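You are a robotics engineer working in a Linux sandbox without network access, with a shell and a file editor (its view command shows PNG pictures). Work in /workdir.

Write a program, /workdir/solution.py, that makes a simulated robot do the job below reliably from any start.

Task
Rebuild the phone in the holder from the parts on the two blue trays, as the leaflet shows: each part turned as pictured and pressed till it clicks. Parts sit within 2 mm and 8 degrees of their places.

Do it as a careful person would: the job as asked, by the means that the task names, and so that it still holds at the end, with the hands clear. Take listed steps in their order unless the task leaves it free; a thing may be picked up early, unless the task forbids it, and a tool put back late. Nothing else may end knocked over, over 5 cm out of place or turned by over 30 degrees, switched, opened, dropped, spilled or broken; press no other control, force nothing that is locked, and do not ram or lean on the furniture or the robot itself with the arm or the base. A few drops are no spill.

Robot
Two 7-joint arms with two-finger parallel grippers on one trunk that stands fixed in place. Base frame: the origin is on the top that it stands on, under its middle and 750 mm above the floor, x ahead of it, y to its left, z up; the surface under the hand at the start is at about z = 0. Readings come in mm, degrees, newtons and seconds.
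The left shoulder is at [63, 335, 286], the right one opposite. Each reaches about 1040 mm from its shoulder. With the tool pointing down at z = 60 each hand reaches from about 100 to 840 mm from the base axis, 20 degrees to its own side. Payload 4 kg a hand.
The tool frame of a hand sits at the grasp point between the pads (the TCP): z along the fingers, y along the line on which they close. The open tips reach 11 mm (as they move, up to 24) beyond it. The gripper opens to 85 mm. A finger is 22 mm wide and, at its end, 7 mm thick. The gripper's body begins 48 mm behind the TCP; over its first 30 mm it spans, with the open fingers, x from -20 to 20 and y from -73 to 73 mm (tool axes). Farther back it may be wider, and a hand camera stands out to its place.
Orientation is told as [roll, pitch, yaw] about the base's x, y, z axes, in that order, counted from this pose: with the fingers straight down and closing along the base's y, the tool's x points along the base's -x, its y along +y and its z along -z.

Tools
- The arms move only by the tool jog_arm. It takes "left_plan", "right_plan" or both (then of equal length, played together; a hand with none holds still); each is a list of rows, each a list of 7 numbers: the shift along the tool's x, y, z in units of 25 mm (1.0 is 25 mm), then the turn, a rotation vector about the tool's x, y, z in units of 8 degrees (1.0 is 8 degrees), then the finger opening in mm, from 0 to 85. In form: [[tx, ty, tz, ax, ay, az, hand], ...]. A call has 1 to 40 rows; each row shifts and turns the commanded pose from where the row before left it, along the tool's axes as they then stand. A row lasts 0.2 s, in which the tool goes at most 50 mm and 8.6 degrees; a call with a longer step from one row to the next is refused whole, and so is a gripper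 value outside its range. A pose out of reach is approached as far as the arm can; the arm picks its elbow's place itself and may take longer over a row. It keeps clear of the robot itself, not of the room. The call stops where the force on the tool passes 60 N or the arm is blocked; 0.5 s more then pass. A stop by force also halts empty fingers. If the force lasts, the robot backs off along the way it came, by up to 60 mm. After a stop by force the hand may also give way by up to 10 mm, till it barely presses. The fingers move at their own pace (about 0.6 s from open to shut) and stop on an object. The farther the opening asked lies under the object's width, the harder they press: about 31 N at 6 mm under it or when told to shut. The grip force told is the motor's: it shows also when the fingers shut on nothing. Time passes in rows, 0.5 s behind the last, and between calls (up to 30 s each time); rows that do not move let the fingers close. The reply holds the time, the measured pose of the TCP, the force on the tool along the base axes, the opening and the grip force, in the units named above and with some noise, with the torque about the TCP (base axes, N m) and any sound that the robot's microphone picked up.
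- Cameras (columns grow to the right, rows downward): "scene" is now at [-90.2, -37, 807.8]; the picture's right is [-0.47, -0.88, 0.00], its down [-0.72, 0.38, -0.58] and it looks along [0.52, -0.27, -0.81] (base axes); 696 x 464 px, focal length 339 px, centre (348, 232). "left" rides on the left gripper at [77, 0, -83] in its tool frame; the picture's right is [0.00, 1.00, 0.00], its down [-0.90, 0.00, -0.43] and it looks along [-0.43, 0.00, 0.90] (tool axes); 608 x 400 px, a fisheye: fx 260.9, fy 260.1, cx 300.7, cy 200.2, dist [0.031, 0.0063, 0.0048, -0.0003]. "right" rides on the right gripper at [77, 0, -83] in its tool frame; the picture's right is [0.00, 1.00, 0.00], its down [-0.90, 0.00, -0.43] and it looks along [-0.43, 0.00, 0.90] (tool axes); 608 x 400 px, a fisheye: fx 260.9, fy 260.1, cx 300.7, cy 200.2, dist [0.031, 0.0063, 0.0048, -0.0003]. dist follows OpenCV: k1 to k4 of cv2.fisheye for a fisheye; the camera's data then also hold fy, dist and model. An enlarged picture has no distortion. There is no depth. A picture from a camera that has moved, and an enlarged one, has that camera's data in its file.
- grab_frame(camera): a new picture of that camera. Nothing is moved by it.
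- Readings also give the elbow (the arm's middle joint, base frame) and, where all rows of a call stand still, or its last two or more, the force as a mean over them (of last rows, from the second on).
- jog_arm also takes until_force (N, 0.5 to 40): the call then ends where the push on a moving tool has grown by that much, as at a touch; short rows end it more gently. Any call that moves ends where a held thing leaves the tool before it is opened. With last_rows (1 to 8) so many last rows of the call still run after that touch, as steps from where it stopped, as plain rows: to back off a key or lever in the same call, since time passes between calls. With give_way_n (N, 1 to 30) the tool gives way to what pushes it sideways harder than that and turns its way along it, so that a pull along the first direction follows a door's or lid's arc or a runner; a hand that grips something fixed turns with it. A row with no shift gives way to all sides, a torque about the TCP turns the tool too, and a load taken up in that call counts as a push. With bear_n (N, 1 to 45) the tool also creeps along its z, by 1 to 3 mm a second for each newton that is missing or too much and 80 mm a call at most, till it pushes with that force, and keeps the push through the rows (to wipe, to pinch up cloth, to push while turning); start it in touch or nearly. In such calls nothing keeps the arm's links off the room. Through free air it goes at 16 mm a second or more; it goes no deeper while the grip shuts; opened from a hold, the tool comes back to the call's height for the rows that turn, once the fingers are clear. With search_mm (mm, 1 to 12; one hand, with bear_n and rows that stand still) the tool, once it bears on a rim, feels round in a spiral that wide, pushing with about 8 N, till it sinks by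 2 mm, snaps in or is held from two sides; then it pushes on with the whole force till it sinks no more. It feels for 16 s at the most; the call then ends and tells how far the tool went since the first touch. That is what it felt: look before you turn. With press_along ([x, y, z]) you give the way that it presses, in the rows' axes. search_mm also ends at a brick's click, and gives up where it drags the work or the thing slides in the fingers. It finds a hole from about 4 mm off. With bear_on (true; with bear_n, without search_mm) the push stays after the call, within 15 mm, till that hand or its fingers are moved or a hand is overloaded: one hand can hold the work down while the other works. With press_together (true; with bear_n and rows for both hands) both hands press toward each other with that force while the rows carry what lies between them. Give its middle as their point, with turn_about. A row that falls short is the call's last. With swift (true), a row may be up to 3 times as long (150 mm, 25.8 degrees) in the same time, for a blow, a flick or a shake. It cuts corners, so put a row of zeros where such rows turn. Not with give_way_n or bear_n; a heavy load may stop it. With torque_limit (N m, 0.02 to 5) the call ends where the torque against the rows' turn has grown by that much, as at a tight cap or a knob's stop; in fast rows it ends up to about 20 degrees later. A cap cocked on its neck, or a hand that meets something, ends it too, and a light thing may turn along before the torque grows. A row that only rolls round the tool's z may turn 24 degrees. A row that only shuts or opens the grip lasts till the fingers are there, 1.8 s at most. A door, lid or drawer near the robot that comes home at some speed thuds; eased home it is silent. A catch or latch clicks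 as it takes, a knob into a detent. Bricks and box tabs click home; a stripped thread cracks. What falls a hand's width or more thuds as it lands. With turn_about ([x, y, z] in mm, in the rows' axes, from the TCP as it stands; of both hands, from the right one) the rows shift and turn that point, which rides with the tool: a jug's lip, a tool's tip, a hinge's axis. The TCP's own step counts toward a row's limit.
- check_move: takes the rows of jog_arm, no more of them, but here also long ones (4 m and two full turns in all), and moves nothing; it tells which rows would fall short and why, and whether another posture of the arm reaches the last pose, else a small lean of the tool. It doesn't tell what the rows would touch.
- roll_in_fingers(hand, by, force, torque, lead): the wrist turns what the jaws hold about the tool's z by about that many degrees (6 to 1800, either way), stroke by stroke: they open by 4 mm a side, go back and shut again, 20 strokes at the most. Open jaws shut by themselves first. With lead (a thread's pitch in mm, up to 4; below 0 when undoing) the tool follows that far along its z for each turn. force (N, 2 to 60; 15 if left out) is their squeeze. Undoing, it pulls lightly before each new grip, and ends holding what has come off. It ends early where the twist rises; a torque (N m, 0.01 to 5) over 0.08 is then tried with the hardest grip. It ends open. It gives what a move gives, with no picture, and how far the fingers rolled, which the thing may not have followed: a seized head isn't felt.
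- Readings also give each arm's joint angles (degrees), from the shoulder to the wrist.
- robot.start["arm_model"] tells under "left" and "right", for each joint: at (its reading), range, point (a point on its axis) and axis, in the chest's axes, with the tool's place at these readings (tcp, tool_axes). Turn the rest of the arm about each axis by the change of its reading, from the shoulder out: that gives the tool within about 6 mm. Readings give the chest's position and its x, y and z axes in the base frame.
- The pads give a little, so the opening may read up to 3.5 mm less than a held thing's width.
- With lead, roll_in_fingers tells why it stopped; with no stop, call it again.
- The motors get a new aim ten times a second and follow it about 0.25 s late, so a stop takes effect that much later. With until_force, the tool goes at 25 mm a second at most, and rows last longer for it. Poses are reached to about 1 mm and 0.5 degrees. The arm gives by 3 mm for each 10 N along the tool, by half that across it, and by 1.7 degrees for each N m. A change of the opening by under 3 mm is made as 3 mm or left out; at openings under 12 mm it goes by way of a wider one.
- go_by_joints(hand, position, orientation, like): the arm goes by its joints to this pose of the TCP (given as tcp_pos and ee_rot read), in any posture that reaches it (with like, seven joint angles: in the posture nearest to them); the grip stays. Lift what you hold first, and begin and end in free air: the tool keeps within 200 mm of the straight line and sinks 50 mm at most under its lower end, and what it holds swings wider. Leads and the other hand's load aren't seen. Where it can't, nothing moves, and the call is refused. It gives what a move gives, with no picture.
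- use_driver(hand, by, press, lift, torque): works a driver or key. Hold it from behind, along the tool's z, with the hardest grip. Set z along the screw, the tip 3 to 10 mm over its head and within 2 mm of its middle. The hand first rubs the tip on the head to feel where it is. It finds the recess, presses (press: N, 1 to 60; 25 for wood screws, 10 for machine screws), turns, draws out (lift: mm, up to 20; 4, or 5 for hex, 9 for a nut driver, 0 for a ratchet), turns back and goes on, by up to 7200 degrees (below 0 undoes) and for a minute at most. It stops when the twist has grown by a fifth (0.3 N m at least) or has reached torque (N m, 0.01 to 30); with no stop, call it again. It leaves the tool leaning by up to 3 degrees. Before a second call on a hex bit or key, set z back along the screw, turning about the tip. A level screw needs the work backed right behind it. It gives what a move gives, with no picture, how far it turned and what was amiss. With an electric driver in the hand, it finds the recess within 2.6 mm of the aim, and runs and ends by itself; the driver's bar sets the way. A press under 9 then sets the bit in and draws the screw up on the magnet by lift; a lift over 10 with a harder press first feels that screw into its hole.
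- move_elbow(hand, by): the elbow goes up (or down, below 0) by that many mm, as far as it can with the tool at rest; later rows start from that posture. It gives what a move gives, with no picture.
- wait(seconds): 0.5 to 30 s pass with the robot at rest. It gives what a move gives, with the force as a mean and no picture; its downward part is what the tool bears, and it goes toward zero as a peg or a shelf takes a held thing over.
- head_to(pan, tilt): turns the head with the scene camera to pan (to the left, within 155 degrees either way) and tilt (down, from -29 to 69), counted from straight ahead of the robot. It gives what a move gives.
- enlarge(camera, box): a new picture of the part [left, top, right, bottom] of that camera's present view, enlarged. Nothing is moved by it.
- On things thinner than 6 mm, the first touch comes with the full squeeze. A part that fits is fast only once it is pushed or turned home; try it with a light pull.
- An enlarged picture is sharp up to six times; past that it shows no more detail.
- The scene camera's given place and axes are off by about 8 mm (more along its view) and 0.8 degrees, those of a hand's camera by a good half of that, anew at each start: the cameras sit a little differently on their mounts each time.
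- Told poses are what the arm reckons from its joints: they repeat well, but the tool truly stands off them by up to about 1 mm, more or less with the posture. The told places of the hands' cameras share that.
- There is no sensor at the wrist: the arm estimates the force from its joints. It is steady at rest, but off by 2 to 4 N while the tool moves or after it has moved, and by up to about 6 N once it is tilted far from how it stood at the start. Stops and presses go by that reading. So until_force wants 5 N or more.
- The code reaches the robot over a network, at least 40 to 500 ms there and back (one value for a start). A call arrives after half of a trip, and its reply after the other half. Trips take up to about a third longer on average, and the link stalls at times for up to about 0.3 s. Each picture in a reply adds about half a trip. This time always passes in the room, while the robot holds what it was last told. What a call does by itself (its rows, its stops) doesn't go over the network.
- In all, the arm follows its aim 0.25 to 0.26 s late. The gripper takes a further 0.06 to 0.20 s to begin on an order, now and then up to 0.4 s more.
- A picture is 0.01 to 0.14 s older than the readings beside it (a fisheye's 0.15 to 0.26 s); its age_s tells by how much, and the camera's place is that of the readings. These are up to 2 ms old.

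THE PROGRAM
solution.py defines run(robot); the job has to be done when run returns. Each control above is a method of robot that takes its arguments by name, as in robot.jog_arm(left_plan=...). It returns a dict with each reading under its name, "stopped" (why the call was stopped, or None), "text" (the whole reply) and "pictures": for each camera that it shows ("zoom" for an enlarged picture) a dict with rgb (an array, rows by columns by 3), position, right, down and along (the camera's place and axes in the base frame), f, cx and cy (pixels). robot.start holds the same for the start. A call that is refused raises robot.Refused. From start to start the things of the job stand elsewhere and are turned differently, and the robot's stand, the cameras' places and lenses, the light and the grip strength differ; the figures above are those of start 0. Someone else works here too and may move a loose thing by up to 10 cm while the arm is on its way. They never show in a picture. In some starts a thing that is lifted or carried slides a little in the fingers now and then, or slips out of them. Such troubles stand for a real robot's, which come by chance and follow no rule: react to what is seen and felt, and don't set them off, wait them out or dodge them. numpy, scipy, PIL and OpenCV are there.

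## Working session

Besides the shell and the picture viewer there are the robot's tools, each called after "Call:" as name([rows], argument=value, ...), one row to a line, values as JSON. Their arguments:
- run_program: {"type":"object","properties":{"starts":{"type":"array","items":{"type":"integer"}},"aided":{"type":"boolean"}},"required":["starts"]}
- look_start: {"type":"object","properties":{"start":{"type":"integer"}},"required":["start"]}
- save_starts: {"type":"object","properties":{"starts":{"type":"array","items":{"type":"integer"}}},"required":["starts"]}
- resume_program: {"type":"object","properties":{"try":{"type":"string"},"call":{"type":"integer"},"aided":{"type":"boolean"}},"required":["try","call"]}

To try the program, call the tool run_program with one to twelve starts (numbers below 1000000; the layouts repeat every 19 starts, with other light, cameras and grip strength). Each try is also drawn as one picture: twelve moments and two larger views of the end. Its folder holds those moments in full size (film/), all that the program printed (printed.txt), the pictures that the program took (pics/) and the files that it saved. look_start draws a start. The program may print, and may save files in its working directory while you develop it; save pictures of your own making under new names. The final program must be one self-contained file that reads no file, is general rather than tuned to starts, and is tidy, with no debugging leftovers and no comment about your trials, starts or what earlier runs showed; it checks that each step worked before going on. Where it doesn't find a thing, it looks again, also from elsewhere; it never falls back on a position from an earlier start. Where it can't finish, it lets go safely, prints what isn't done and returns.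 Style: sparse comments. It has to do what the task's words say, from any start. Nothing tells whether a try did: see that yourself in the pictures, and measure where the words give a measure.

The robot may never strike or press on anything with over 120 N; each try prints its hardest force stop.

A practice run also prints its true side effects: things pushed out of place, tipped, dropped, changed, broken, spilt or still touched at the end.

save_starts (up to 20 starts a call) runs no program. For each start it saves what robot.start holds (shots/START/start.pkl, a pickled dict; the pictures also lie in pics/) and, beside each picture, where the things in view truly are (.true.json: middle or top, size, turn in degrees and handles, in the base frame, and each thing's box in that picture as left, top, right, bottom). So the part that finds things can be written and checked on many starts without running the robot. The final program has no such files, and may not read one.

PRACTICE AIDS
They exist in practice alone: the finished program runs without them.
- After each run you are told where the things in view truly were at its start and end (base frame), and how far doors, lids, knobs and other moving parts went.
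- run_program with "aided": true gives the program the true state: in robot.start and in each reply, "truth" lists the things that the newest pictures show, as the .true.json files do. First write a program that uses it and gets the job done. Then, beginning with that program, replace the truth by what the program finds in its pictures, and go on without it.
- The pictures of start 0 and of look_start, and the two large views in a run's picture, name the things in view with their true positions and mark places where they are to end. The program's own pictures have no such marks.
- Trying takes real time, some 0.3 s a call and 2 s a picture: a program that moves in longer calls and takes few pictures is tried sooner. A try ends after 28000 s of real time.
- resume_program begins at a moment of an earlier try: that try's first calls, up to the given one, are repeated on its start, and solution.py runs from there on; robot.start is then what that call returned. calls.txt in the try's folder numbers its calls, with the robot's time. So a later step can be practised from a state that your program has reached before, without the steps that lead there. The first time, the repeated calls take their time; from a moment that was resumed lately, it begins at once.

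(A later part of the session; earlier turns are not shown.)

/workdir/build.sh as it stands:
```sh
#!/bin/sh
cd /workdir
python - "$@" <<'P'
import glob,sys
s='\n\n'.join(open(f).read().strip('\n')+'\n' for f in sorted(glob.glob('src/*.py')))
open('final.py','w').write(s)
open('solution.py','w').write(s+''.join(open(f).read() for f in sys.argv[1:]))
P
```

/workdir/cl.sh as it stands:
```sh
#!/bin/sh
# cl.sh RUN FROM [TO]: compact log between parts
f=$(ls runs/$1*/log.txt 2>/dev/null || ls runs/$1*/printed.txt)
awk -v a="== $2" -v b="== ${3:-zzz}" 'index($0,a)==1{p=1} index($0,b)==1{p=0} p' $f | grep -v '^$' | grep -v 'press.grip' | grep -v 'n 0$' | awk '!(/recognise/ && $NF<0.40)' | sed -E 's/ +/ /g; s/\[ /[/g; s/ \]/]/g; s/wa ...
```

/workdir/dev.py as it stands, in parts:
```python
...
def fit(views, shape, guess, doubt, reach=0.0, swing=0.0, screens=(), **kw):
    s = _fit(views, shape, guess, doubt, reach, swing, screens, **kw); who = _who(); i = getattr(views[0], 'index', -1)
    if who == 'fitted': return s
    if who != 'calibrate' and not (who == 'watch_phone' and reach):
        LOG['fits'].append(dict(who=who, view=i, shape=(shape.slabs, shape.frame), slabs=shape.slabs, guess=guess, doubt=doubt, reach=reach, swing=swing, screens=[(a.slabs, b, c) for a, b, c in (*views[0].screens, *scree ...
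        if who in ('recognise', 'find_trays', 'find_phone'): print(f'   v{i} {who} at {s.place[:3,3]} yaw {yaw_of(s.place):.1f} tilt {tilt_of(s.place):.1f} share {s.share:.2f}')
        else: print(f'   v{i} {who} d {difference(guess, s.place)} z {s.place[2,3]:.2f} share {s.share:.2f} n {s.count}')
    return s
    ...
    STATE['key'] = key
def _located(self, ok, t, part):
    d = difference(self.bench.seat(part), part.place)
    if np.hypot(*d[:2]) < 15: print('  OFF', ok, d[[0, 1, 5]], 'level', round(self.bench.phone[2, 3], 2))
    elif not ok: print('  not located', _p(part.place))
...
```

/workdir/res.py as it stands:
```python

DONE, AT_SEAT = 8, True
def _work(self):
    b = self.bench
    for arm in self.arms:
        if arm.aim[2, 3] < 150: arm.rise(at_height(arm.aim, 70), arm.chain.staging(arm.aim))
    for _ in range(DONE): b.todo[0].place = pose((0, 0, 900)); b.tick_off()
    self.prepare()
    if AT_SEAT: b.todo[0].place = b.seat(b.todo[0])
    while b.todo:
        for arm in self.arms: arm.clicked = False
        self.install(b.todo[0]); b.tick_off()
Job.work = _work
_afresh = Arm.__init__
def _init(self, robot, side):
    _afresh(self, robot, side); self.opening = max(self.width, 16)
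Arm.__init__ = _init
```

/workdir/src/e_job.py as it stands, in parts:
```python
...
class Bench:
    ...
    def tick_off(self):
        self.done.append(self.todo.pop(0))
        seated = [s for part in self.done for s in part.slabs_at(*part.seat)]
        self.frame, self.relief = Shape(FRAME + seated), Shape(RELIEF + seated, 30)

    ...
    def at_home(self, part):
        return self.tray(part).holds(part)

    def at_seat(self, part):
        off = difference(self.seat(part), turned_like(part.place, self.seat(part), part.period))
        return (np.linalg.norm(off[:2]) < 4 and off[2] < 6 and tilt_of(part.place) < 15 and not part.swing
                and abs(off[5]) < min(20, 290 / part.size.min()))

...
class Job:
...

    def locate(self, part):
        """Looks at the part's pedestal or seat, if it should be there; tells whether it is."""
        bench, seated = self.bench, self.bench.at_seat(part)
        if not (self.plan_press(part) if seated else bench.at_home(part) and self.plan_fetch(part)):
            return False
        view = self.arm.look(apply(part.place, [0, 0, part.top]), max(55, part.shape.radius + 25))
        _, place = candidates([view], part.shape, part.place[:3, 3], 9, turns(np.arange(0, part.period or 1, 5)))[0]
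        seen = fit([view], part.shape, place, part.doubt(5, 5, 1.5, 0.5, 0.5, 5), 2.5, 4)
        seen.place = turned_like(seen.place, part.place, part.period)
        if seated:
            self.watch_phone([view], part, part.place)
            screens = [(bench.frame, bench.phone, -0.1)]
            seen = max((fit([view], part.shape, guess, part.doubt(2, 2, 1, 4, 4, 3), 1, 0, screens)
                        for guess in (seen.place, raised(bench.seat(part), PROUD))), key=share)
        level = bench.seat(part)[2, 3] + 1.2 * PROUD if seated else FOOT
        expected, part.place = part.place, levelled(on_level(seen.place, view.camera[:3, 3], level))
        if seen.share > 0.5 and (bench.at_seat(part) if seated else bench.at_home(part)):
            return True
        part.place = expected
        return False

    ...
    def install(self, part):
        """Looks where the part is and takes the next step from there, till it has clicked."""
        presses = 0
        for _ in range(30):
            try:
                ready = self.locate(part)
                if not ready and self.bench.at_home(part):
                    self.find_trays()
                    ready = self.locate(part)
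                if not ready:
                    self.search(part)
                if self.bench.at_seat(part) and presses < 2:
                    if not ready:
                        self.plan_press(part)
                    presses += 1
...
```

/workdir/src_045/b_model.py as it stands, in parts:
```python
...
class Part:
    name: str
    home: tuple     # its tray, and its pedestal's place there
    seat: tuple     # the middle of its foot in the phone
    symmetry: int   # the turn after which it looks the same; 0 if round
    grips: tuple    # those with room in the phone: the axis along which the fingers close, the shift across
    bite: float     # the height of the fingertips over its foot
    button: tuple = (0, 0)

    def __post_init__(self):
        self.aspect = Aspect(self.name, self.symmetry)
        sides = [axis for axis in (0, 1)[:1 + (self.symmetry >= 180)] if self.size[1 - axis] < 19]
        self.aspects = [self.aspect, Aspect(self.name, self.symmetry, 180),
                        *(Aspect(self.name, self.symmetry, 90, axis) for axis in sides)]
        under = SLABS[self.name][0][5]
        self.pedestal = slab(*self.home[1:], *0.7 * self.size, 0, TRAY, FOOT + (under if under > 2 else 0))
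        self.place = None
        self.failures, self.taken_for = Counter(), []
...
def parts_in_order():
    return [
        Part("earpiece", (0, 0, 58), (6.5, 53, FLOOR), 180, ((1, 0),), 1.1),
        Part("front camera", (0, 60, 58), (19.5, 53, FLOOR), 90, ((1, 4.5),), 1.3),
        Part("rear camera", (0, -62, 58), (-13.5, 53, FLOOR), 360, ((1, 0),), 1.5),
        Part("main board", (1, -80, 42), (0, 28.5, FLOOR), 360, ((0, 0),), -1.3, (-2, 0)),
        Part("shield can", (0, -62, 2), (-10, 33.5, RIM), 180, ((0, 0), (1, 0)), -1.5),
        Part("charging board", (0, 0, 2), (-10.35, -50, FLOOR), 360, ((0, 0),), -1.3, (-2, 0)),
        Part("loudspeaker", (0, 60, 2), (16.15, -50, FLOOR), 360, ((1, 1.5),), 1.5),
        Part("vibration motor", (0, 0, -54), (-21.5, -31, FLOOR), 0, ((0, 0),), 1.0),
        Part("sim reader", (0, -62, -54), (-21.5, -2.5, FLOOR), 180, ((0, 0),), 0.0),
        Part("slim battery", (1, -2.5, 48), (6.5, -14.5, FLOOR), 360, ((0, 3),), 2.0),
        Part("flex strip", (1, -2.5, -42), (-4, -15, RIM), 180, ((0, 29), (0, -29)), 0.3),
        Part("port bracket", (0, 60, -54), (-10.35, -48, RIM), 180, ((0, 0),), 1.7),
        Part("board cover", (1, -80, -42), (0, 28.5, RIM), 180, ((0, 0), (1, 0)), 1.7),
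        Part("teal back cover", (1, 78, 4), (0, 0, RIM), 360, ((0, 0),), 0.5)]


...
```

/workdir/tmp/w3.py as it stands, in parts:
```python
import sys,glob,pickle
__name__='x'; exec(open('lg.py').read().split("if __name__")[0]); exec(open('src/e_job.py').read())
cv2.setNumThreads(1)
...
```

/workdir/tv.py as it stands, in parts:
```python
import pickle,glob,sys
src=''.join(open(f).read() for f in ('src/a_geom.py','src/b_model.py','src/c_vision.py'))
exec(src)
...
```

```bash
cd /workdir; python - <<'E'
def sub(path, old, new):
    s=open(path).read(); assert s.count(old)==1, (path, old, s.count(old)); open(path,'w').write(s.replace(old,new))
sub('src/b_model.py','''    button: tuple = (0, 0)
''','''    button: tuple = (0, 0)
    proof: float = 0.55     # the merit that tells it from its empty seat, whose outline is much the same
''')
sub('src/b_model.py','''((0, 0),), -1.3, (-2, 0)),
        Part("loudspeaker"''','''((0, 0),), -1.3, (-2, 0), proof=0.46),
        Part("loudspeaker"''')
sub('src/b_model.py','''360, ((0, 0),), 0.5)]''','''360, ((0, 0),), 0.5, proof=0.39)]''')
sub('src/e_job.py','''    def locate(self, part):
''','''    def locate(self, part, presses=0):
''')
sub('src/e_job.py','''        if seen.share > 0.5 and (bench.at_seat(part) if seated else bench.at_home(part)):
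            return True
''','''        proven = seen.merit > part.proof + 0.12 * presses
        if seen.share > 0.5 and (proven and bench.at_seat(part) if seated else bench.at_home(part)):
            return True
''')
sub('src/e_job.py','''                ready = self.locate(part)
                if not ready and''','''                ready = self.locate(part, presses)
                if not ready and''')
sub('dev.py','def _located(self, ok, t, part):','def _located(self, ok, t, part, presses=0):')
sub('dev.py',"share {s.share:.2f} n {s.count}')","share {s.share:.2f} m {s.merit:.2f} n {s.count}')")
E
sed -i 's/^DONE, AT_SEAT = .*/DONE, AT_SEAT = 4, True/' res.py
python - <<'E'
s=open('/workdir/res.py').read()
if 'STOP_AFTER' not in s:
    s=s.replace("self.install(b.todo[0]); b.tick_off()","self.install(b.todo[0]); b.tick_off()\n        if len(b.done) >= DONE + STOP_AFTER: break").replace("def _work","STOP_AFTER = 1\ndef _work")
    open('/workdir/res.py','w').write(s)
E
./build.sh dev.py res.py; awk 'length>120' src/*.py
```

```text
(no output)
```

Call:
resume_program(try="051_start951", call=147)

```text
start 951: the program ran to its end; ended at 537 s after 87 calls; force stops 0; side effects: none; picture: runs/052_start951/film.png
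truly, at the start (base frame, mm): rear camera middle [364.0, 342.0, 16.0], turned -96.0 degrees; earpiece middle [357.0, 281.0, 15.0], turned -96.0 degrees; front camera middle [351.0, 221.0, 16.0], turned -96.0 degrees; main board middle [235.0, -56.0, 15.0], turned -102.0 degrees; shield can middle [308.0, 349.0, 14.0], turned -96.0 degrees; charging board middle [300.0, 287.0, 16.0], turned -96.0 degrees; loudspeaker middle [295.0, 227.0, 16.0], turned -96.0 degrees; sim reader middle [253.0, 355.0, 15.0], turned -96.0 degrees; vibration motor middle [246.0, 293.0, 15.0], turned -96.0 degrees; slim battery middle [225.0, -132.0, 16.0], turned -102.0 degrees; flex strip middle [137.0, -113.0, 15.0], turned -102.0 degrees; board cover middle [153.0, -38.0, 15.0], turned -102.0 degrees; port bracket middle [239.0, 233.0, 15.0], turned -96.0 degrees; teal back cover middle [165.0, -202.0, 16.0], turned -102.0 degrees; phone leaflet middle [554.0, 46.0, 133.0], turned -80.0 degrees; thumb nut middle [386.0, 446.0, 14.0], turned -90.0 degrees
truly, at the end (base frame, mm): rear camera middle [351.0, 114.0, 20.0], turned -90.0 degrees; earpiece middle [351.0, 94.0, 19.0], turned -91.0 degrees; front camera middle [351.0, 81.0, 20.0], turned -90.0 degrees; main board middle [326.0, 100.0, 19.0], turned -90.0 degrees; shield can middle [331.0, 110.0, 21.0], turned -91.0 degrees; charging board middle [300.0, 287.0, 16.0], turned -96.0 degrees; loudspeaker middle [295.0, 227.0, 16.0], turned -96.0 degrees; sim reader middle [253.0, 355.0, 15.0], turned -96.0 degrees; vibration motor middle [246.0, 293.0, 15.0], turned -96.0 degrees; slim battery middle [225.0, -132.0, 16.0], turned -102.0 degrees; flex strip middle [137.0, -113.0, 15.0], turned -102.0 degrees; board cover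 middle [153.0, -38.0, 15.0], turned -102.0 degrees; port bracket middle [239.0, 233.0, 15.0], turned -96.0 degrees; teal back cover middle [165.0, -202.0, 16.0], turned -102.0 degrees; press leaflet middle [556.0, 730.0, 133.0], turned -90.0 degrees; yellow buffer middle [386.0, 500.0, 12.0], turned -90.0 degrees
The phone is rebuilt.
times [531]
```

```bash
cd /workdir; ./cl.sh 052_start951 "shield can" | grep -v " ph d" | cut -c1-200; cat tmp/st.py | head -30
```

```text
== shield can
 grasp ('left', 0, 0, 0, 0, True, 'shield can') ov -2.36 [25. 28. -19. 122. 16. 32. -55.] 0.1s
 v5 locate d [0.32 1.23 -2.3 -0.43 -0.05 0.06] z 16.04 s0.65 m 0.45 n 304
 v5 locate d [-0.07 0.82 -0.06 3.44 2.25 0.05] z 15.99 s0.68 m 0.49 n 151
 v5 locate d [0.56 -0.31 -2.72 -0.23 -0.76 0.15] z 16.61 s0.60 m 0.41 n 254
 OFF False [0.09 1.24 0.14] level -1.26
SEARCH
 v6 survey d [-0.43 -0. 0.08 0.04 -0.01 0.32] z 0.08 s0.98 m 0.49 n 39
 INSPECT [332.91 110.39] v6 0.44 s180 [319. 126. 19.] t1 | 0.44 s180 [319. 126. 19.] t1 | 0.21 s0 [319. 126. 19.] t1 32.4s
 INSPECT [319.11 126.26] v8 0.48 s180 [319. 127. 18.] t0 | 0.48 s180 [319. 127. 18.] t0 | 0.22 s0 [319. 127. 18.] t1 39.3s
 FOUND s180 [318.62 126.75 19.65] yaw -112.6 tilt 0.0
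 grasp ('left', 1, 0, 55, 0, False, 'shield can') ov 1.29 [85. 54. 21. 101. 22. 69. -148.] 4.6s
401 l take.lower tips [320.5 130.98 28.16] w 19.5 0.0 STOP 
 v10 take d [0.08 0.69 -0.26 -0.07 -0.62 0.12] z 19.63 s0.79 m 0.69 n 191
406 l take.grip tips [320.56 130.68 28.12] w 14.7 21.9 
424 l right.lower tips [154.59 64.25 26.6] w 14.7 21.8 
425 l right.grip tips [154.82 64.17 26.85] w 23.1 0.0 
 RIGHTED (105) [148.24 66.57 33.12] [27. 55. -31. 98. -2. 75. -35.] 7.6s
 not located [148.24 66.57 33.12] yaw -18.3 tilt 0.0
SEARCH
 v11 survey d [-0.02 -0.51 0.24 -0. 0.02 -0.02] z 0.24 s0.92 m 0.46 n 65
 INSPECT [148.24 66.57] v11 0.68 s0 [161. 58. -1.] t2 | 0.68 s0 [161. 58. -1.] t2 | 0.50 s180 [161. 58. -2.] t3 37.9s
 FOUND s0 [161.43 58.21 0.] yaw -29.0 tilt 0.0
 grasp ('left', 1, 0, -10, 0, False, 'shield can') ov 0.51 [42. 30. -28. 125. 12. 36. -49.] 3.1s
466 l take.lower tips [157.91 60.02 1.34] w 19.9 0.1 STOP 
 v13 take d [0.61 -0.18 0.08 0.04 -0.17 -0.09] z -0.13 s0.92 m 1.05 n 304
475 l take.grip tips [158.34 59.84 1.29] w 14.7 21.2 
487 l lay.lower tips [308.89 351.85 13.81] w 14.7 21.6 STOP 
489 l lay.grip tips [308.89 351.83 13.82] w 19.1 0.1 
 grasp ('left', 0, 0, 0, 0, True, 'shield can') ov 1.75 [-18. 21. -16. 140. 16. 21. -6.] 0.4s
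 v14 locate d [-0.12 0.25 -0.43 0.03 -0.02 -1.44] z 12.57 s0.89 m 1.00 n 304
500 l take.lower tips [309.46 348.2 4.3] w 31.3 0.0 STOP 
 v15 take d [-0.29 -0.74 0.29 -0.64 0.15 -0.1] z 12.15 s0.88 m 1.02 n 304
504 l take.grip tips [308.46 349. 10.76] w 23.9 17.2 
 v16 lay d [-0.15 0.27 1.21 -1.54 3.87 0.54] z 32.28 s0.82 m 0.90 n 242
 v17 lay d [-0.16 0.33 1.3 -1.86 4.45 0.34] z 25.77 s0.84 m 0.93 n 242
518 l lay.lower tips [331.5 110.42 19.76] w 23.9 19.1 STOP 
520 l lay.grip tips [331.5 110.42 20.02] w 27.9 0.2 
 v18 locate d [0.12 -0.27 0.87 -0.07 -0.02 -0.79] z 20.34 s0.81 m 0.90 n 304
 v18 locate d [-0. 0.03 0.05 0.25 0.11 0.] z 20.39 s0.82 m 0.91 n 304
 v18 locate d [-0.17 -0.13 0.82 0.21 0.09 -0.67] z 20.28 s0.82 m 0.91 n 304
 OFF True [-0.18 -0.46 -0.7] level -1.13
530 l press.lower tips [331.94 110.52 20.96] w 0.0 35.4 STOP ['heard: snap']
The phone is rebuilt.
times [531]
import sys,glob,re,numpy as np,collections
np.set_printoptions(precision=2,suppress=True,linewidth=200)
D=collections.defaultdict(lambda:collections.defaultdict(list))
num=lambda s:[float(x) for x in re.findall(r'-?\d+\.?\d*',s)]
for run in sys.argv[1:]:
  for f in sorted(glob.glob(f'runs/{run}*/log.txt')):
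    for sec in open(f).read().split('\n== ')[1:]:
        L=sec.split('\n'); d=D[L[0]]; d['n'].append(f)
        offs=[num(l)[:3] for l in L if 'OFF True' in l]
        if offs: d['off'].append(offs[0])
        d['slide'].append(sum('press.slide' in l for l in L)); d['press'].append(sum('press.lower' in l for l in L)-d['slide'][-1]); d['lower'].append(sum('lay.lower' in l for l in L))
        d['trouble']+=[f[9:-8]+l.split(':',1)[1][:25]+l[-45:-14] for l in L if 'trying again' in l][:2]
        d['search'].append(sum(l=='SEARCH' for l in L))
        for who in ('take','lay','locate'):
            s=[float(l.split('share')[1].split()[0]) for l in L if f' {who} d' in l]
            if s: d[who].append(s[0] if who!='lay' else min(s))
        ph=[num(l.split('share')[1]) for l in L if 'watch_phone d' in l]
        if ph: d['ph'].append(np.min(ph,0))
        g=[num(l.split(' w ')[1])[:2] for l in L if 'take.grip' in l]
        if g: d['grip'].append(g[0])
for k,d in D.items():
    o=np.array(d['off']); g=np.array(d['grip'])
    print(f"{k[:9]:9} n{len(d['n'])} max{np.abs(o).max(0)} mean{o.mean(0)} slides{sum(d['slide'])} press{max(d['press'])} lower{np.mean(d['lower']):.1f} search{sum(np.array(d['search'])>0)} shares",*[min(d[w]) for w in ('locate','take','lay')],'ph',np.min(d['ph'],0),'w',g[:,0].min(),g[:,0].max(),'f',g[:,1].min())
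```

```bash
cd /workdir; ./build.sh dev.py; rm -rf src_052; cp -r src src_052
```

```text
(no output)
```

Call:
run_program(starts=[1900,1905,1906,1908,1911,1914,1915,1917,1918,1901,1916,1909])

```text
start 1900: the program ran to its end; ended at 573 s after 374 calls; force stops 0; side effects: none; picture: runs/053_start1900/film.png
truly, at the start (base frame, mm): rear camera middle [366.0, -124.0, 16.0], turned -87.0 degrees; earpiece middle [369.0, -186.0, 15.0], turned -87.0 degrees; front camera middle [373.0, -246.0, 16.0], turned -87.0 degrees; main board middle [246.0, -455.0, 15.0], turned -70.0 degrees; shield can middle [310.0, -127.0, 14.0], turned -87.0 degrees; charging board middle [312.0, -189.0, 16.0], turned -87.0 degrees; loudspeaker middle [317.0, -249.0, 16.0], turned -87.0 degrees; sim reader middle [254.0, -129.0, 15.0], turned -87.0 degrees; vibration motor middle [258.0, -191.0, 15.0], turned -87.0 degrees; slim battery middle [278.0, -526.0, 16.0], turned -70.0 degrees; flex strip middle [193.0, -556.0, 15.0], turned -70.0 degrees; board cover middle [167.0, -484.0, 15.0], turned -70.0 degrees; port bracket middle [261.0, -252.0, 15.0], turned -87.0 degrees; teal back cover middle [264.0, -617.0, 16.0], turned -70.0 degrees; thumb nut middle [386.0, -4.0, 14.0], turned -90.0 degrees; thumb nut middle [329.0, -4.0, 14.0], turned -90.0 degrees
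truly, at the end (base frame, mm): rear camera middle [351.0, -336.0, 20.0], turned -90.0 degrees; earpiece middle [351.0, -357.0, 19.0], turned -91.0 degrees; front camera middle [351.0, -370.0, 20.0], turned -90.0 degrees; main board middle [326.0, -350.0, 19.0], turned -90.0 degrees; shield can middle [332.0, -340.0, 21.0], turned -90.0 degrees; charging board middle [246.0, -340.0, 20.0], turned -90.0 degrees; loudspeaker middle [248.0, -366.0, 20.0], turned -90.0 degrees; sim reader middle [295.0, -328.0, 19.0], turned -90.0 degrees; vibration motor middle [267.0, -328.0, 19.0], turned -90.0 degrees; slim battery middle [283.0, -356.0, 20.0], turned -90.0 degrees; flex strip middle [283.0, -346.0, 21.0], turned -90.0 degrees; board cover middle [326.0, -350.0, 22.0], turned -89.0 degrees; port bracket middle [250.0, -340.0, 22.0], turned -90.0 degrees; teal back cover middle [298.0, -350.0, 22.0], turned -90.0 degrees; press leaflet middle [557.0, 280.0, 133.0], turned -90.0 degrees; yellow buffer middle [386.0, 50.0, 12.0], turned -90.0 degrees
The phone is rebuilt.
times [74, 104, 140, 178, 210, 253, 287, 321, 356, 400, 443, 481, 526, 568]

start 1905: the program ran to its end; ended at 619 s after 364 calls; force stops 0; side effects: none; picture: runs/053_start1905/film.png
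truly, at the start (base frame, mm): rear camera middle [336.0, 276.0, 16.0], turned -109.0 degrees; earpiece middle [315.0, 217.0, 15.0], turned -109.0 degrees; front camera middle [296.0, 161.0, 16.0], turned -109.0 degrees; main board middle [328.0, -80.0, 15.0], turned -89.0 degrees; shield can middle [283.0, 295.0, 14.0], turned -109.0 degrees; charging board middle [261.0, 237.0, 16.0], turned -109.0 degrees; loudspeaker middle [243.0, 179.0, 16.0], turned -109.0 degrees; sim reader middle [230.0, 313.0, 15.0], turned -109.0 degrees; vibration motor middle [210.0, 254.0, 15.0], turned -109.0 degrees; slim battery middle [335.0, -157.0, 16.0], turned -89.0 degrees; flex strip middle [245.0, -158.0, 15.0], turned -89.0 degrees; board cover middle [244.0, -81.0, 15.0], turned -89.0 degrees; port bracket middle [190.0, 198.0, 15.0], turned -109.0 degrees; teal back cover middle [291.0, -239.0, 16.0], turned -89.0 degrees; thumb nut middle [386.0, 396.0, 14.0], turned -90.0 degrees; thumb nut middle [329.0, 396.0, 14.0], turned -90.0 degrees
truly, at the end (base frame, mm): rear camera middle [351.0, 64.0, 20.0], turned -90.0 degrees; earpiece middle [351.0, 44.0, 19.0], turned -90.0 degrees; front camera middle [351.0, 31.0, 20.0], turned -90.0 degrees; main board middle [326.0, 50.0, 19.0], turned -90.0 degrees; shield can middle [332.0, 60.0, 21.0], turned -90.0 degrees; charging board middle [246.0, 60.0, 20.0], turned -89.0 degrees; loudspeaker middle [248.0, 34.0, 20.0], turned -90.0 degrees; sim reader middle [295.0, 72.0, 19.0], turned -91.0 degrees; vibration motor middle [267.0, 71.0, 19.0], turned -90.0 degrees; slim battery middle [283.0, 44.0, 20.0], turned -90.0 degrees; flex strip middle [283.0, 54.0, 21.0], turned -90.0 degrees; board cover middle [326.0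, 50.0, 22.0], turned -90.0 degrees; port bracket middle [250.0, 60.0, 22.0], turned -89.0 degrees; teal back cover middle [298.0, 50.0, 22.0], turned -90.0 degrees; press leaflet middle [557.0, 680.0, 133.0], turned -90.0 degrees; yellow buffer middle [386.0, 450.0, 12.0], turned -90.0 degrees
The phone is rebuilt.
times [80, 118, 158, 199, 246, 284, 322, 363, 404, 448, 487, 525, 568, 614]

start 1906: the program ran to its end; ended at 595 s after 383 calls; force stops 0; side effects: none; picture: runs/053_start1906/film.png
truly, at the start (base frame, mm): rear camera middle [244.0, 213.0, 16.0], turned -65.0 degrees; earpiece middle [270.0, 157.0, 15.0], turned -65.0 degrees; front camera middle [296.0, 103.0, 16.0], turned -65.0 degrees; main board middle [341.0, -180.0, 15.0], turned -95.0 degrees; shield can middle [193.0, 189.0, 14.0], turned -65.0 degrees; charging board middle [218.0, 132.0, 16.0], turned -65.0 degrees; loudspeaker middle [246.0, 79.0, 16.0], turned -65.0 degrees; sim reader middle [143.0, 165.0, 15.0], turned -65.0 degrees; vibration motor middle [169.0, 109.0, 15.0], turned -65.0 degrees; slim battery middle [341.0, -257.0, 16.0], turned -95.0 degrees; flex strip middle [251.0, -250.0, 15.0], turned -95.0 degrees; board cover middle [257.0, -173.0, 15.0], turned -95.0 degrees; port bracket middle [195.0, 55.0, 15.0], turned -65.0 degrees; teal back cover middle [290.0, -334.0, 16.0], turned -95.0 degrees; phone leaflet middle [551.0, -1.0, 133.0], turned -91.0 degrees; thumb nut middle [386.0, 296.0, 14.0], turned -90.0 degrees
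truly, at the end (base frame, mm): rear camera middle [351.0, -36.0, 20.0], turned -90.0 degrees; earpiece middle [351.0, -56.0, 19.0], turned -90.0 degrees; front camera middle [351.0, -69.0, 20.0], turned -89.0 degrees; main board middle [327.0, -50.0, 19.0], turned -90.0 degrees; shield can middle [332.0, -40.0, 21.0], turned -89.0 degrees; charging board middle [246.0, -40.0, 20.0], turned -90.0 degrees; loudspeaker middle [248.0, -66.0, 20.0], turned -90.0 degrees; sim reader middle [296.0, -28.0, 19.0], turned -90.0 degrees; vibration motor middle [267.0, -28.0, 19.0], turned -89.0 degrees; slim battery middle [284.0, -56.0, 20.0], turned -90.0 degrees; flex strip middle [283.0, -46.0, 21.0], turned -92.0 degrees; board cover middle [327.0, -50.0, 22.0], turned -90.0 degrees; port bracket middle [251.0, -40.0, 22.0], turned -92.0 degrees; teal back cover middle [298.0, -50.0, 22.0], turned -90.0 degrees; press leaflet middle [556.0, 580.0, 133.0], turned -90.0 degrees; yellow buffer middle [386.0, 350.0, 12.0], turned -90.0 degrees
The phone is rebuilt.
times [69, 103, 150, 186, 220, 258, 294, 341, 376, 415, 450, 492, 528, 589]

start 1908: the program ran to its end; ended at 773 s after 454 calls; force stops 0; side effects: none; picture: runs/053_start1908/film.png
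truly, at the start (base frame, mm): rear camera middle [339.0, 272.0, 16.0], turned -97.0 degrees; earpiece middle [332.0, 211.0, 15.0], turned -97.0 degrees; front camera middle [324.0, 151.0, 16.0], turned -97.0 degrees; main board middle [290.0, -107.0, 15.0], turned -95.0 degrees; shield can middle [284.0, 279.0, 14.0], turned -97.0 degrees; charging board middle [274.0, 218.0, 16.0], turned -97.0 degrees; loudspeaker middle [269.0, 158.0, 16.0], turned -97.0 degrees; sim reader middle [228.0, 286.0, 15.0], turned -97.0 degrees; vibration motor middle [221.0, 224.0, 15.0], turned -97.0 degrees; slim battery middle [290.0, -184.0, 16.0], turned -95.0 degrees; flex strip middle [200.0, -177.0, 15.0], turned -95.0 degrees; board cover middle [207.0, -100.0, 15.0], turned -95.0 degrees; port bracket middle [213.0, 165.0, 15.0], turned -97.0 degrees; teal back cover middle [240.0, -261.0, 16.0], turned -95.0 degrees; thumb nut middle [386.0, 396.0, 14.0], turned -90.0 degrees; phone leaflet middle [564.0, 97.0, 133.0], turned -94.0 degrees
truly, at the end (base frame, mm): rear camera middle [351.0, 63.0, 20.0], turned -90.0 degrees; earpiece middle [351.0, 43.0, 19.0], turned -90.0 degrees; front camera middle [351.0, 30.0, 20.0], turned -90.0 degrees; main board middle [326.0, 50.0, 19.0], turned -90.0 degrees; shield can middle [332.0, 60.0, 21.0], turned -91.0 degrees; charging board middle [246.0, 60.0, 20.0], turned -90.0 degrees; loudspeaker middle [248.0, 34.0, 20.0], turned -90.0 degrees; sim reader middle [295.0, 72.0, 19.0], turned -90.0 degrees; vibration motor middle [267.0, 71.0, 19.0], turned -90.0 degrees; slim battery middle [283.0, 43.0, 20.0], turned -90.0 degrees; flex strip middle [283.0, 54.0, 21.0], turned -91.0 degrees; board cover middle [326.0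, 50.0, 22.0], turned -90.0 degrees; port bracket middle [250.0, 60.0, 22.0], turned -90.0 degrees; teal back cover middle [298.0, 50.0, 22.0], turned -89.0 degrees; press leaflet middle [557.0, 680.0, 133.0], turned -90.0 degrees; yellow buffer middle [386.0, 450.0, 12.0], turned -90.0 degrees
main board: stopped in row 4 (right hand): the held thing left the too
teal back cover: stopped in row 25 (left hand): the held thing left th
teal back cover: the teal back cover meets nothing at its place; tryin
The phone is rebuilt.
times [70, 104, 139, 247, 287, 321, 357, 405, 440, 481, 524, 565, 606, 767]

start 1911: the program ran to its end; ended at 617 s after 395 calls; force stops 0; side effects: none; picture: runs/053_start1911/film.png
truly, at the start (base frame, mm): rear camera middle [345.0, 220.0, 16.0], turned -84.0 degrees; earpiece middle [352.0, 158.0, 15.0], turned -84.0 degrees; front camera middle [358.0, 98.0, 16.0], turned -84.0 degrees; main board middle [287.0, -196.0, 15.0], turned -93.0 degrees; shield can middle [289.0, 214.0, 14.0], turned -84.0 degrees; charging board middle [294.0, 152.0, 16.0], turned -84.0 degrees; loudspeaker middle [302.0, 92.0, 16.0], turned -84.0 degrees; sim reader middle [234.0, 208.0, 15.0], turned -84.0 degrees; vibration motor middle [240.0, 146.0, 15.0], turned -84.0 degrees; slim battery middle [289.0, -273.0, 16.0], turned -93.0 degrees; flex strip middle [199.0, -268.0, 15.0], turned -93.0 degrees; board cover middle [203.0, -191.0, 15.0], turned -93.0 degrees; port bracket middle [247.0, 86.0, 15.0], turned -84.0 degrees; teal back cover middle [241.0, -352.0, 16.0], turned -93.0 degrees; phone leaflet middle [548.0, -155.0, 133.0], turned -85.0 degrees; small blue kitting tray middle [294.0, 152.0, 8.0], turned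 -84.0 degrees
truly, at the end (base frame, mm): rear camera middle [351.0, -36.0, 20.0], turned -90.0 degrees; earpiece middle [351.0, -56.0, 19.0], turned -88.0 degrees; front camera middle [351.0, -69.0, 20.0], turned -90.0 degrees; main board middle [327.0, -50.0, 19.0], turned -90.0 degrees; shield can middle [332.0, -40.0, 21.0], turned -90.0 degrees; charging board middle [246.0, -40.0, 20.0], turned -89.0 degrees; loudspeaker middle [248.0, -66.0, 20.0], turned -90.0 degrees; sim reader middle [296.0, -28.0, 19.0], turned -90.0 degrees; vibration motor middle [267.0, -28.0, 19.0], turned -92.0 degrees; slim battery middle [284.0, -56.0, 20.0], turned -90.0 degrees; flex strip middle [283.0, -46.0, 21.0], turned -90.0 degrees; board cover middle [327.0, -50.0, 22.0], turned -90.0 degrees; port bracket middle [251.0, -40.0, 22.0], turned -89.0 degrees; teal back cover middle [298.0, -50.0, 22.0], turned -90.0 degrees; press leaflet middle [556.0, 580.0, 133.0], turned -90.0 degrees; phone leaflet middle [548.0, -155.0, 133.0], turned -85.0 degrees
The phone is rebuilt.
times [97, 129, 168, 208, 244, 279, 316, 364, 403, 446, 498, 532, 568, 612]

start 1914: the program ran to its end; ended at 671 s after 393 calls; force stops 0; side effects: none; picture: runs/053_start1914/film.png
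truly, at the start (base frame, mm): rear camera middle [368.0, -89.0, 16.0], turned -92.0 degrees; earpiece middle [365.0, -151.0, 15.0], turned -92.0 degrees; front camera middle [362.0, -211.0, 16.0], turned -92.0 degrees; main board middle [237.0, -498.0, 15.0], turned -76.0 degrees; shield can middle [312.0, -87.0, 14.0], turned -92.0 degrees; charging board middle [307.0, -149.0, 16.0], turned -92.0 degrees; loudspeaker middle [306.0, -209.0, 16.0], turned -92.0 degrees; sim reader middle [256.0, -84.0, 15.0], turned -92.0 degrees; vibration motor middle [253.0, -146.0, 15.0], turned -92.0 degrees; slim battery middle [262.0, -571.0, 16.0], turned -76.0 degrees; flex strip middle [175.0, -593.0, 15.0], turned -76.0 degrees; board cover middle [156.0, -519.0, 15.0], turned -76.0 degrees; port bracket middle [251.0, -206.0, 15.0], turned -92.0 degrees; teal back cover middle [239.0, -660.0, 16.0], turned -76.0 degrees; thumb nut middle [386.0, -4.0, 14.0], turned -90.0 degrees; thumb nut middle [329.0, -4.0, 14.0], turned -90.0 degrees
truly, at the end (base frame, mm): rear camera middle [351.0, -336.0, 20.0], turned -90.0 degrees; earpiece middle [351.0, -357.0, 19.0], turned -90.0 degrees; front camera middle [351.0, -369.0, 20.0], turned -90.0 degrees; main board middle [326.0, -350.0, 19.0], turned -90.0 degrees; shield can middle [332.0, -340.0, 21.0], turned -90.0 degrees; charging board middle [246.0, -340.0, 20.0], turned -91.0 degrees; loudspeaker middle [248.0, -366.0, 20.0], turned -90.0 degrees; sim reader middle [295.0, -328.0, 19.0], turned -90.0 degrees; vibration motor middle [267.0, -328.0, 19.0], turned -89.0 degrees; slim battery middle [283.0, -356.0, 20.0], turned -90.0 degrees; flex strip middle [283.0, -346.0, 21.0], turned -90.0 degrees; board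 cover middle [326.0, -350.0, 22.0], turned -90.0 degrees; port bracket middle [250.0, -340.0, 22.0], turned -89.0 degrees; teal back cover middle [298.0, -350.0, 22.0], turned -90.0 degrees; press leaflet middle [557.0, 280.0, 133.0], turned -90.0 degrees; yellow buffer middle [386.0, 50.0, 12.0], turned -90.0 degrees
The phone is rebuilt.
times [80, 115, 152, 190, 230, 275, 318, 370, 408, 462, 521, 565, 615, 664]

start 1915: the program ran to its end; ended at 680 s after 392 calls; force stops 0; side effects: none; picture: runs/053_start1915/film.png
truly, at the start (base frame, mm): rear camera middle [321.0, -107.0, 16.0], turned -79.0 degrees; earpiece middle [333.0, -168.0, 15.0], turned -79.0 degrees; front camera middle [345.0, -227.0, 16.0], turned -79.0 degrees; main board middle [248.0, -455.0, 15.0], turned -65.0 degrees; shield can middle [266.0, -117.0, 14.0], turned -79.0 degrees; charging board middle [277.0, -179.0, 16.0], turned -79.0 degrees; loudspeaker middle [290.0, -237.0, 16.0], turned -79.0 degrees; sim reader middle [212.0, -128.0, 15.0], turned -79.0 degrees; vibration motor middle [223.0, -189.0, 15.0], turned -79.0 degrees; slim battery middle [286.0, -523.0, 16.0], turned -65.0 degrees; flex strip middle [205.0, -561.0, 15.0], turned -65.0 degrees; board cover middle [172.0, -491.0, 15.0], turned -65.0 degrees; port bracket middle [235.0, -248.0, 15.0], turned -79.0 degrees; teal back cover middle [281.0, -615.0, 16.0], turned -65.0 degrees; large blue kitting tray middle [244.0, -546.0, 9.0], turned -65.0 degrees; thumb nut middle [387.0, -4.0, 14.0], turned -90.0 degrees
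truly, at the end (base frame, mm): rear camera middle [351.0, -336.0, 20.0], turned -90.0 degrees; earpiece middle [351.0, -356.0, 19.0], turned -90.0 degrees; front camera middle [351.0, -369.0, 20.0], turned -89.0 degrees; main board middle [327.0, -350.0, 19.0], turned -90.0 degrees; shield can middle [332.0, -340.0, 21.0], turned -91.0 degrees; charging board middle [246.0, -340.0, 20.0], turned -89.0 degrees; loudspeaker middle [248.0, -366.0, 20.0], turned -89.0 degrees; sim reader middle [296.0, -328.0, 19.0], turned -90.0 degrees; vibration motor middle [267.0, -328.0, 19.0], turned -89.0 degrees; slim battery middle [284.0, -356.0, 20.0], turned -90.0 degrees; flex strip middle [283.0, -346.0, 21.0], turned -90.0 degrees; board cover middle [327.0, -350.0, 22.0], turned -90.0 degrees; port bracket middle [251.0, -340.0, 22.0], turned -90.0 degrees; teal back cover middle [298.0, -350.0, 22.0], turned -90.0 degrees; press leaflet middle [557.0, 280.0, 133.0], turned -90.0 degrees; yellow buffer middle [386.0, 50.0, 12.0], turned -90.0 degrees
charging board: the charging board isn't seen in the fingers; trying a
The phone is rebuilt.
times [77, 114, 154, 194, 228, 342, 380, 416, 456, 505, 549, 583, 632, 675]

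start 1917: the program ran to its end; ended at 690 s after 389 calls; force stops 0; side effects: none; picture: runs/053_start1917/film.png
truly, at the start (base frame, mm): rear camera middle [350.0, 205.0, 16.0], turned -84.0 degrees; earpiece middle [356.0, 143.0, 15.0], turned -84.0 degrees; front camera middle [362.0, 83.0, 16.0], turned -84.0 degrees; main board middle [288.0, -169.0, 15.0], turned -81.0 degrees; shield can middle [294.0, 199.0, 14.0], turned -84.0 degrees; charging board middle [299.0, 137.0, 16.0], turned -84.0 degrees; loudspeaker middle [307.0, 78.0, 16.0], turned -84.0 degrees; sim reader middle [238.0, 193.0, 15.0], turned -84.0 degrees; vibration motor middle [245.0, 131.0, 15.0], turned -84.0 degrees; slim battery middle [305.0, -244.0, 16.0], turned -81.0 degrees; flex strip middle [216.0, -258.0, 15.0], turned -81.0 degrees; board cover middle [205.0, -182.0, 15.0], turned -81.0 degrees; port bracket middle [251.0, 72.0, 15.0], turned -84.0 degrees; teal back cover middle [274.0, -331.0, 16.0], turned -81.0 degrees; phone leaflet middle [560.0, -122.0, 133.0], turned -79.0 degrees; large blue kitting tray middle [258.0, -255.0, 9.0], turned -81.0 degrees
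truly, at the end (base frame, mm): rear camera middle [351.0, -37.0, 20.0], turned -90.0 degrees; earpiece middle [351.0, -57.0, 19.0], turned -91.0 degrees; front camera middle [351.0, -70.0, 20.0], turned -90.0 degrees; main board middle [326.0, -50.0, 19.0], turned -90.0 degrees; shield can middle [331.0, -40.0, 21.0], turned -90.0 degrees; charging board middle [246.0, -40.0, 20.0], turned -90.0 degrees; loudspeaker middle [248.0, -66.0, 20.0], turned -90.0 degrees; sim reader middle [295.0, -28.0, 19.0], turned -90.0 degrees; vibration motor middle [267.0, -29.0, 19.0], turned -89.0 degrees; slim battery middle [283.0, -56.0, 20.0], turned -90.0 degrees; flex strip middle [283.0, -46.0, 21.0], turned -90.0 degrees; board cover middle [326.0, -50.0, 22.0], turned -90.0 degrees; port bracket middle [250.0, -40.0, 22.0], turned -90.0 degrees; teal back cover middle [298.0, -50.0, 22.0], turned -90.0 degrees; press leaflet middle [557.0, 580.0, 133.0], turned -90.0 degrees; phone leaflet middle [560.0, -122.0, 133.0], turned -79.0 degrees
The phone is rebuilt.
times [81, 119, 168, 222, 264, 303, 343, 396, 437, 487, 544, 586, 631, 684]

start 1918: the program ran to its end; ended at 556 s after 370 calls; force stops 0; side effects: none; picture: runs/053_start1918/film.png
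truly, at the start (base frame, mm): rear camera middle [260.0, 121.0, 16.0], turned -82.0 degrees; earpiece middle [268.0, 60.0, 15.0], turned -82.0 degrees; front camera middle [276.0, 0.0, 16.0], turned -82.0 degrees; main board middle [357.0, -239.0, 15.0], turned -86.0 degrees; shield can middle [204.0, 114.0, 14.0], turned -82.0 degrees; charging board middle [211.0, 52.0, 16.0], turned -82.0 degrees; loudspeaker middle [221.0, -7.0, 16.0], turned -82.0 degrees; sim reader middle [149.0, 106.0, 15.0], turned -82.0 degrees; vibration motor middle [157.0, 45.0, 15.0], turned -82.0 degrees; slim battery middle [368.0, -316.0, 16.0], turned -86.0 degrees; flex strip middle [278.0, -321.0, 15.0], turned -86.0 degrees; board cover middle [273.0, -245.0, 15.0], turned -86.0 degrees; port bracket middle [165.0, -15.0, 15.0], turned -82.0 degrees; teal back cover middle [329.0, -399.0, 16.0], turned -86.0 degrees; phone leaflet middle [576.0, -142.0, 133.0], turned -97.0 degrees; large blue kitting tray middle [320.0, -322.0, 9.0], turned -86.0 degrees
truly, at the end (base frame, mm): rear camera middle [351.0, -86.0, 20.0], turned -90.0 degrees; earpiece middle [351.0, -106.0, 19.0], turned -91.0 degrees; front camera middle [351.0, -119.0, 20.0], turned -90.0 degrees; main board middle [327.0, -100.0, 19.0], turned -90.0 degrees; shield can middle [332.0, -90.0, 21.0], turned -89.0 degrees; charging board middle [246.0, -90.0, 20.0], turned -91.0 degrees; loudspeaker middle [248.0, -116.0, 20.0], turned -90.0 degrees; sim reader middle [296.0, -78.0, 19.0], turned -90.0 degrees; vibration motor middle [267.0, -78.0, 19.0], turned -93.0 degrees; slim battery middle [284.0, -106.0, 20.0], turned -90.0 degrees; flex strip middle [283.0, -96.0, 21.0], turned -90.0 degrees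; board cover middle [327.0, -100.0, 22.0], turned -90.0 degrees; port bracket middle [251.0, -90.0, 22.0], turned -91.0 degrees; teal back cover middle [298.0, -100.0, 22.0], turned -90.0 degrees; press leaflet middle [556.0, 530.0, 133.0], turned -90.0 degrees; yellow buffer middle [386.0, 300.0, 12.0], turned -90.0 degrees
The phone is rebuilt.
times [72, 103, 138, 187, 220, 253, 286, 318, 354, 391, 428, 463, 507, 551]

start 1901: the program ran to its end; ended at 750 s after 378 calls; force stops 0; side effects: none; picture: runs/053_start1901/film.png
truly, at the start (base frame, mm): rear camera middle [364.0, 342.0, 16.0], turned -96.0 degrees; earpiece middle [357.0, 281.0, 15.0], turned -96.0 degrees; front camera middle [351.0, 221.0, 16.0], turned -96.0 degrees; main board middle [235.0, -56.0, 15.0], turned -102.0 degrees; shield can middle [308.0, 349.0, 14.0], turned -96.0 degrees; charging board middle [300.0, 287.0, 16.0], turned -96.0 degrees; loudspeaker middle [295.0, 227.0, 16.0], turned -96.0 degrees; sim reader middle [253.0, 355.0, 15.0], turned -96.0 degrees; vibration motor middle [246.0, 293.0, 15.0], turned -96.0 degrees; slim battery middle [225.0, -132.0, 16.0], turned -102.0 degrees; flex strip middle [137.0, -113.0, 15.0], turned -102.0 degrees; board cover middle [153.0, -38.0, 15.0], turned -102.0 degrees; port bracket middle [239.0, 233.0, 15.0], turned -96.0 degrees; teal back cover middle [165.0, -202.0, 16.0], turned -102.0 degrees; phone leaflet middle [554.0, 46.0, 133.0], turned -80.0 degrees; thumb nut middle [386.0, 446.0, 14.0], turned -90.0 degrees
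truly, at the end (base frame, mm): rear camera middle [351.0, 114.0, 20.0], turned -90.0 degrees; earpiece middle [351.0, 94.0, 19.0], turned -90.0 degrees; front camera middle [351.0, 81.0, 20.0], turned -90.0 degrees; main board middle [326.0, 100.0, 19.0], turned -90.0 degrees; shield can middle [331.0, 110.0, 21.0], turned -89.0 degrees; charging board middle [246.0, 110.0, 20.0], turned -90.0 degrees; loudspeaker middle [248.0, 84.0, 20.0], turned -90.0 degrees; sim reader middle [295.0, 122.0, 19.0], turned -90.0 degrees; vibration motor middle [267.0, 122.0, 19.0], turned -91.0 degrees; slim battery middle [283.0, 94.0, 20.0], turned -90.0 degrees; flex strip middle [283.0, 104.0, 21.0], turned -90.0 degrees; board cover middle [326.0, 100.0, 22.0], turned -90.0 degrees; port bracket middle [250.0, 110.0, 22.0], turned -90.0 degrees; teal back cover middle [298.0, 100.0, 22.0], turned -90.0 degrees; press leaflet middle [556.0, 730.0, 133.0], turned -90.0 degrees; yellow buffer middle [386.0, 500.0, 12.0], turned -90.0 degrees
The phone is rebuilt.
times [90, 133, 182, 243, 294, 336, 381, 430, 474, 522, 584, 634, 682, 743]

start 1916: the program ran to its end; ended at 739 s after 396 calls; force stops 0; side effects: none; picture: runs/053_start1916/film.png
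truly, at the start (base frame, mm): rear camera middle [275.0, -60.0, 16.0], turned -88.0 degrees; earpiece middle [278.0, -122.0, 15.0], turned -88.0 degrees; front camera middle [280.0, -182.0, 16.0], turned -88.0 degrees; main board middle [235.0, -490.0, 15.0], turned -104.0 degrees; shield can middle [219.0, -62.0, 14.0], turned -88.0 degrees; charging board middle [220.0, -124.0, 16.0], turned -88.0 degrees; loudspeaker middle [224.0, -184.0, 16.0], turned -88.0 degrees; sim reader middle [164.0, -64.0, 15.0], turned -88.0 degrees; vibration motor middle [166.0, -126.0, 15.0], turned -88.0 degrees; slim battery middle [223.0, -566.0, 16.0], turned -104.0 degrees; flex strip middle [135.0, -545.0, 15.0], turned -104.0 degrees; board cover middle [154.0, -470.0, 15.0], turned -104.0 degrees; port bracket middle [168.0, -186.0, 15.0], turned -88.0 degrees; teal back cover middle [161.0, -634.0, 16.0], turned -104.0 degrees; thumb nut middle [336.0, 46.0, 14.0], turned -90.0 degrees; phone leaflet middle [505.0, -401.0, 133.0], turned -99.0 degrees
truly, at the end (base frame, mm): rear camera middle [301.0, -286.0, 20.0], turned -90.0 degrees; earpiece middle [301.0, -306.0, 19.0], turned -90.0 degrees; front camera middle [301.0, -319.0, 20.0], turned -90.0 degrees; main board middle [277.0, -300.0, 19.0], turned -90.0 degrees; shield can middle [282.0, -290.0, 21.0], turned -90.0 degrees; charging board middle [196.0, -290.0, 20.0], turned -90.0 degrees; loudspeaker middle [198.0, -316.0, 20.0], turned -90.0 degrees; sim reader middle [246.0, -278.0, 19.0], turned -90.0 degrees; vibration motor middle [217.0, -278.0, 19.0], turned -90.0 degrees; slim battery middle [234.0, -306.0, 20.0], turned -90.0 degrees; flex strip middle [233.0, -296.0, 21.0], turned -90.0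 degrees; board cover middle [277.0, -300.0, 22.0], turned -90.0 degrees; port bracket middle [201.0, -290.0, 22.0], turned -89.0 degrees; teal back cover middle [248.0, -300.0, 22.0], turned -90.0 degrees; press leaflet middle [507.0, 330.0, 133.0], turned -90.0 degrees; phone leaflet middle [505.0, -401.0, 133.0], turned -99.0 degrees
The phone is rebuilt.
times [86, 123, 162, 215, 254, 296, 340, 386, 430, 500, 561, 600, 666, 732]

start 1909: the program ran to its end; ended at 606 s after 382 calls; force stops 0; side effects: none; picture: runs/053_start1909/film.png
truly, at the start (base frame, mm): rear camera middle [243.0, 171.0, 16.0], turned -75.0 degrees; earpiece middle [259.0, 111.0, 15.0], turned -75.0 degrees; front camera middle [274.0, 53.0, 16.0], turned -75.0 degrees; main board middle [304.0, -229.0, 15.0], turned -105.0 degrees; shield can middle [189.0, 157.0, 14.0], turned -75.0 degrees; charging board middle [203.0, 96.0, 16.0], turned -75.0 degrees; loudspeaker middle [220.0, 39.0, 16.0], turned -75.0 degrees; sim reader middle [135.0, 143.0, 15.0], turned -75.0 degrees; vibration motor middle [151.0, 83.0, 15.0], turned -75.0 degrees; slim battery middle [290.0, -305.0, 16.0], turned -105.0 degrees; flex strip middle [203.0, -282.0, 15.0], turned -105.0 degrees; board cover middle [223.0, -207.0, 15.0], turned -105.0 degrees; port bracket middle [166.0, 25.0, 15.0], turned -75.0 degrees; teal back cover middle [227.0, -372.0, 16.0], turned -105.0 degrees; phone leaflet middle [550.0, 42.0, 133.0], turned -98.0 degrees; thumb nut middle [386.0, 296.0, 14.0], turned -90.0 degrees
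truly, at the end (base frame, mm): rear camera middle [351.0, -36.0, 20.0], turned -90.0 degrees; earpiece middle [351.0, -56.0, 19.0], turned -90.0 degrees; front camera middle [351.0, -69.0, 20.0], turned -90.0 degrees; main board middle [327.0, -50.0, 19.0], turned -90.0 degrees; shield can middle [332.0, -40.0, 21.0], turned -90.0 degrees; charging board middle [246.0, -40.0, 20.0], turned -90.0 degrees; loudspeaker middle [248.0, -66.0, 20.0], turned -90.0 degrees; sim reader middle [296.0, -28.0, 19.0], turned -90.0 degrees; vibration motor middle [267.0, -28.0, 19.0], turned -91.0 degrees; slim battery middle [284.0, -56.0, 20.0], turned -90.0 degrees; flex strip middle [283.0, -46.0, 21.0], turned -90.0 degrees; board cover middle [327.0, -50.0, 22.0], turned -89.0 degrees; port bracket middle [251.0, -40.0, 22.0], turned -90.0 degrees; teal back cover middle [298.0, -50.0, 22.0], turned -91.0 degrees; press leaflet middle [556.0, 580.0, 133.0], turned -90.0 degrees; yellow buffer middle [386.0, 350.0, 12.0], turned -90.0 degrees
The phone is rebuilt.
times [73, 106, 142, 184, 223, 256, 291, 338, 375, 415, 473, 508, 549, 601]
```

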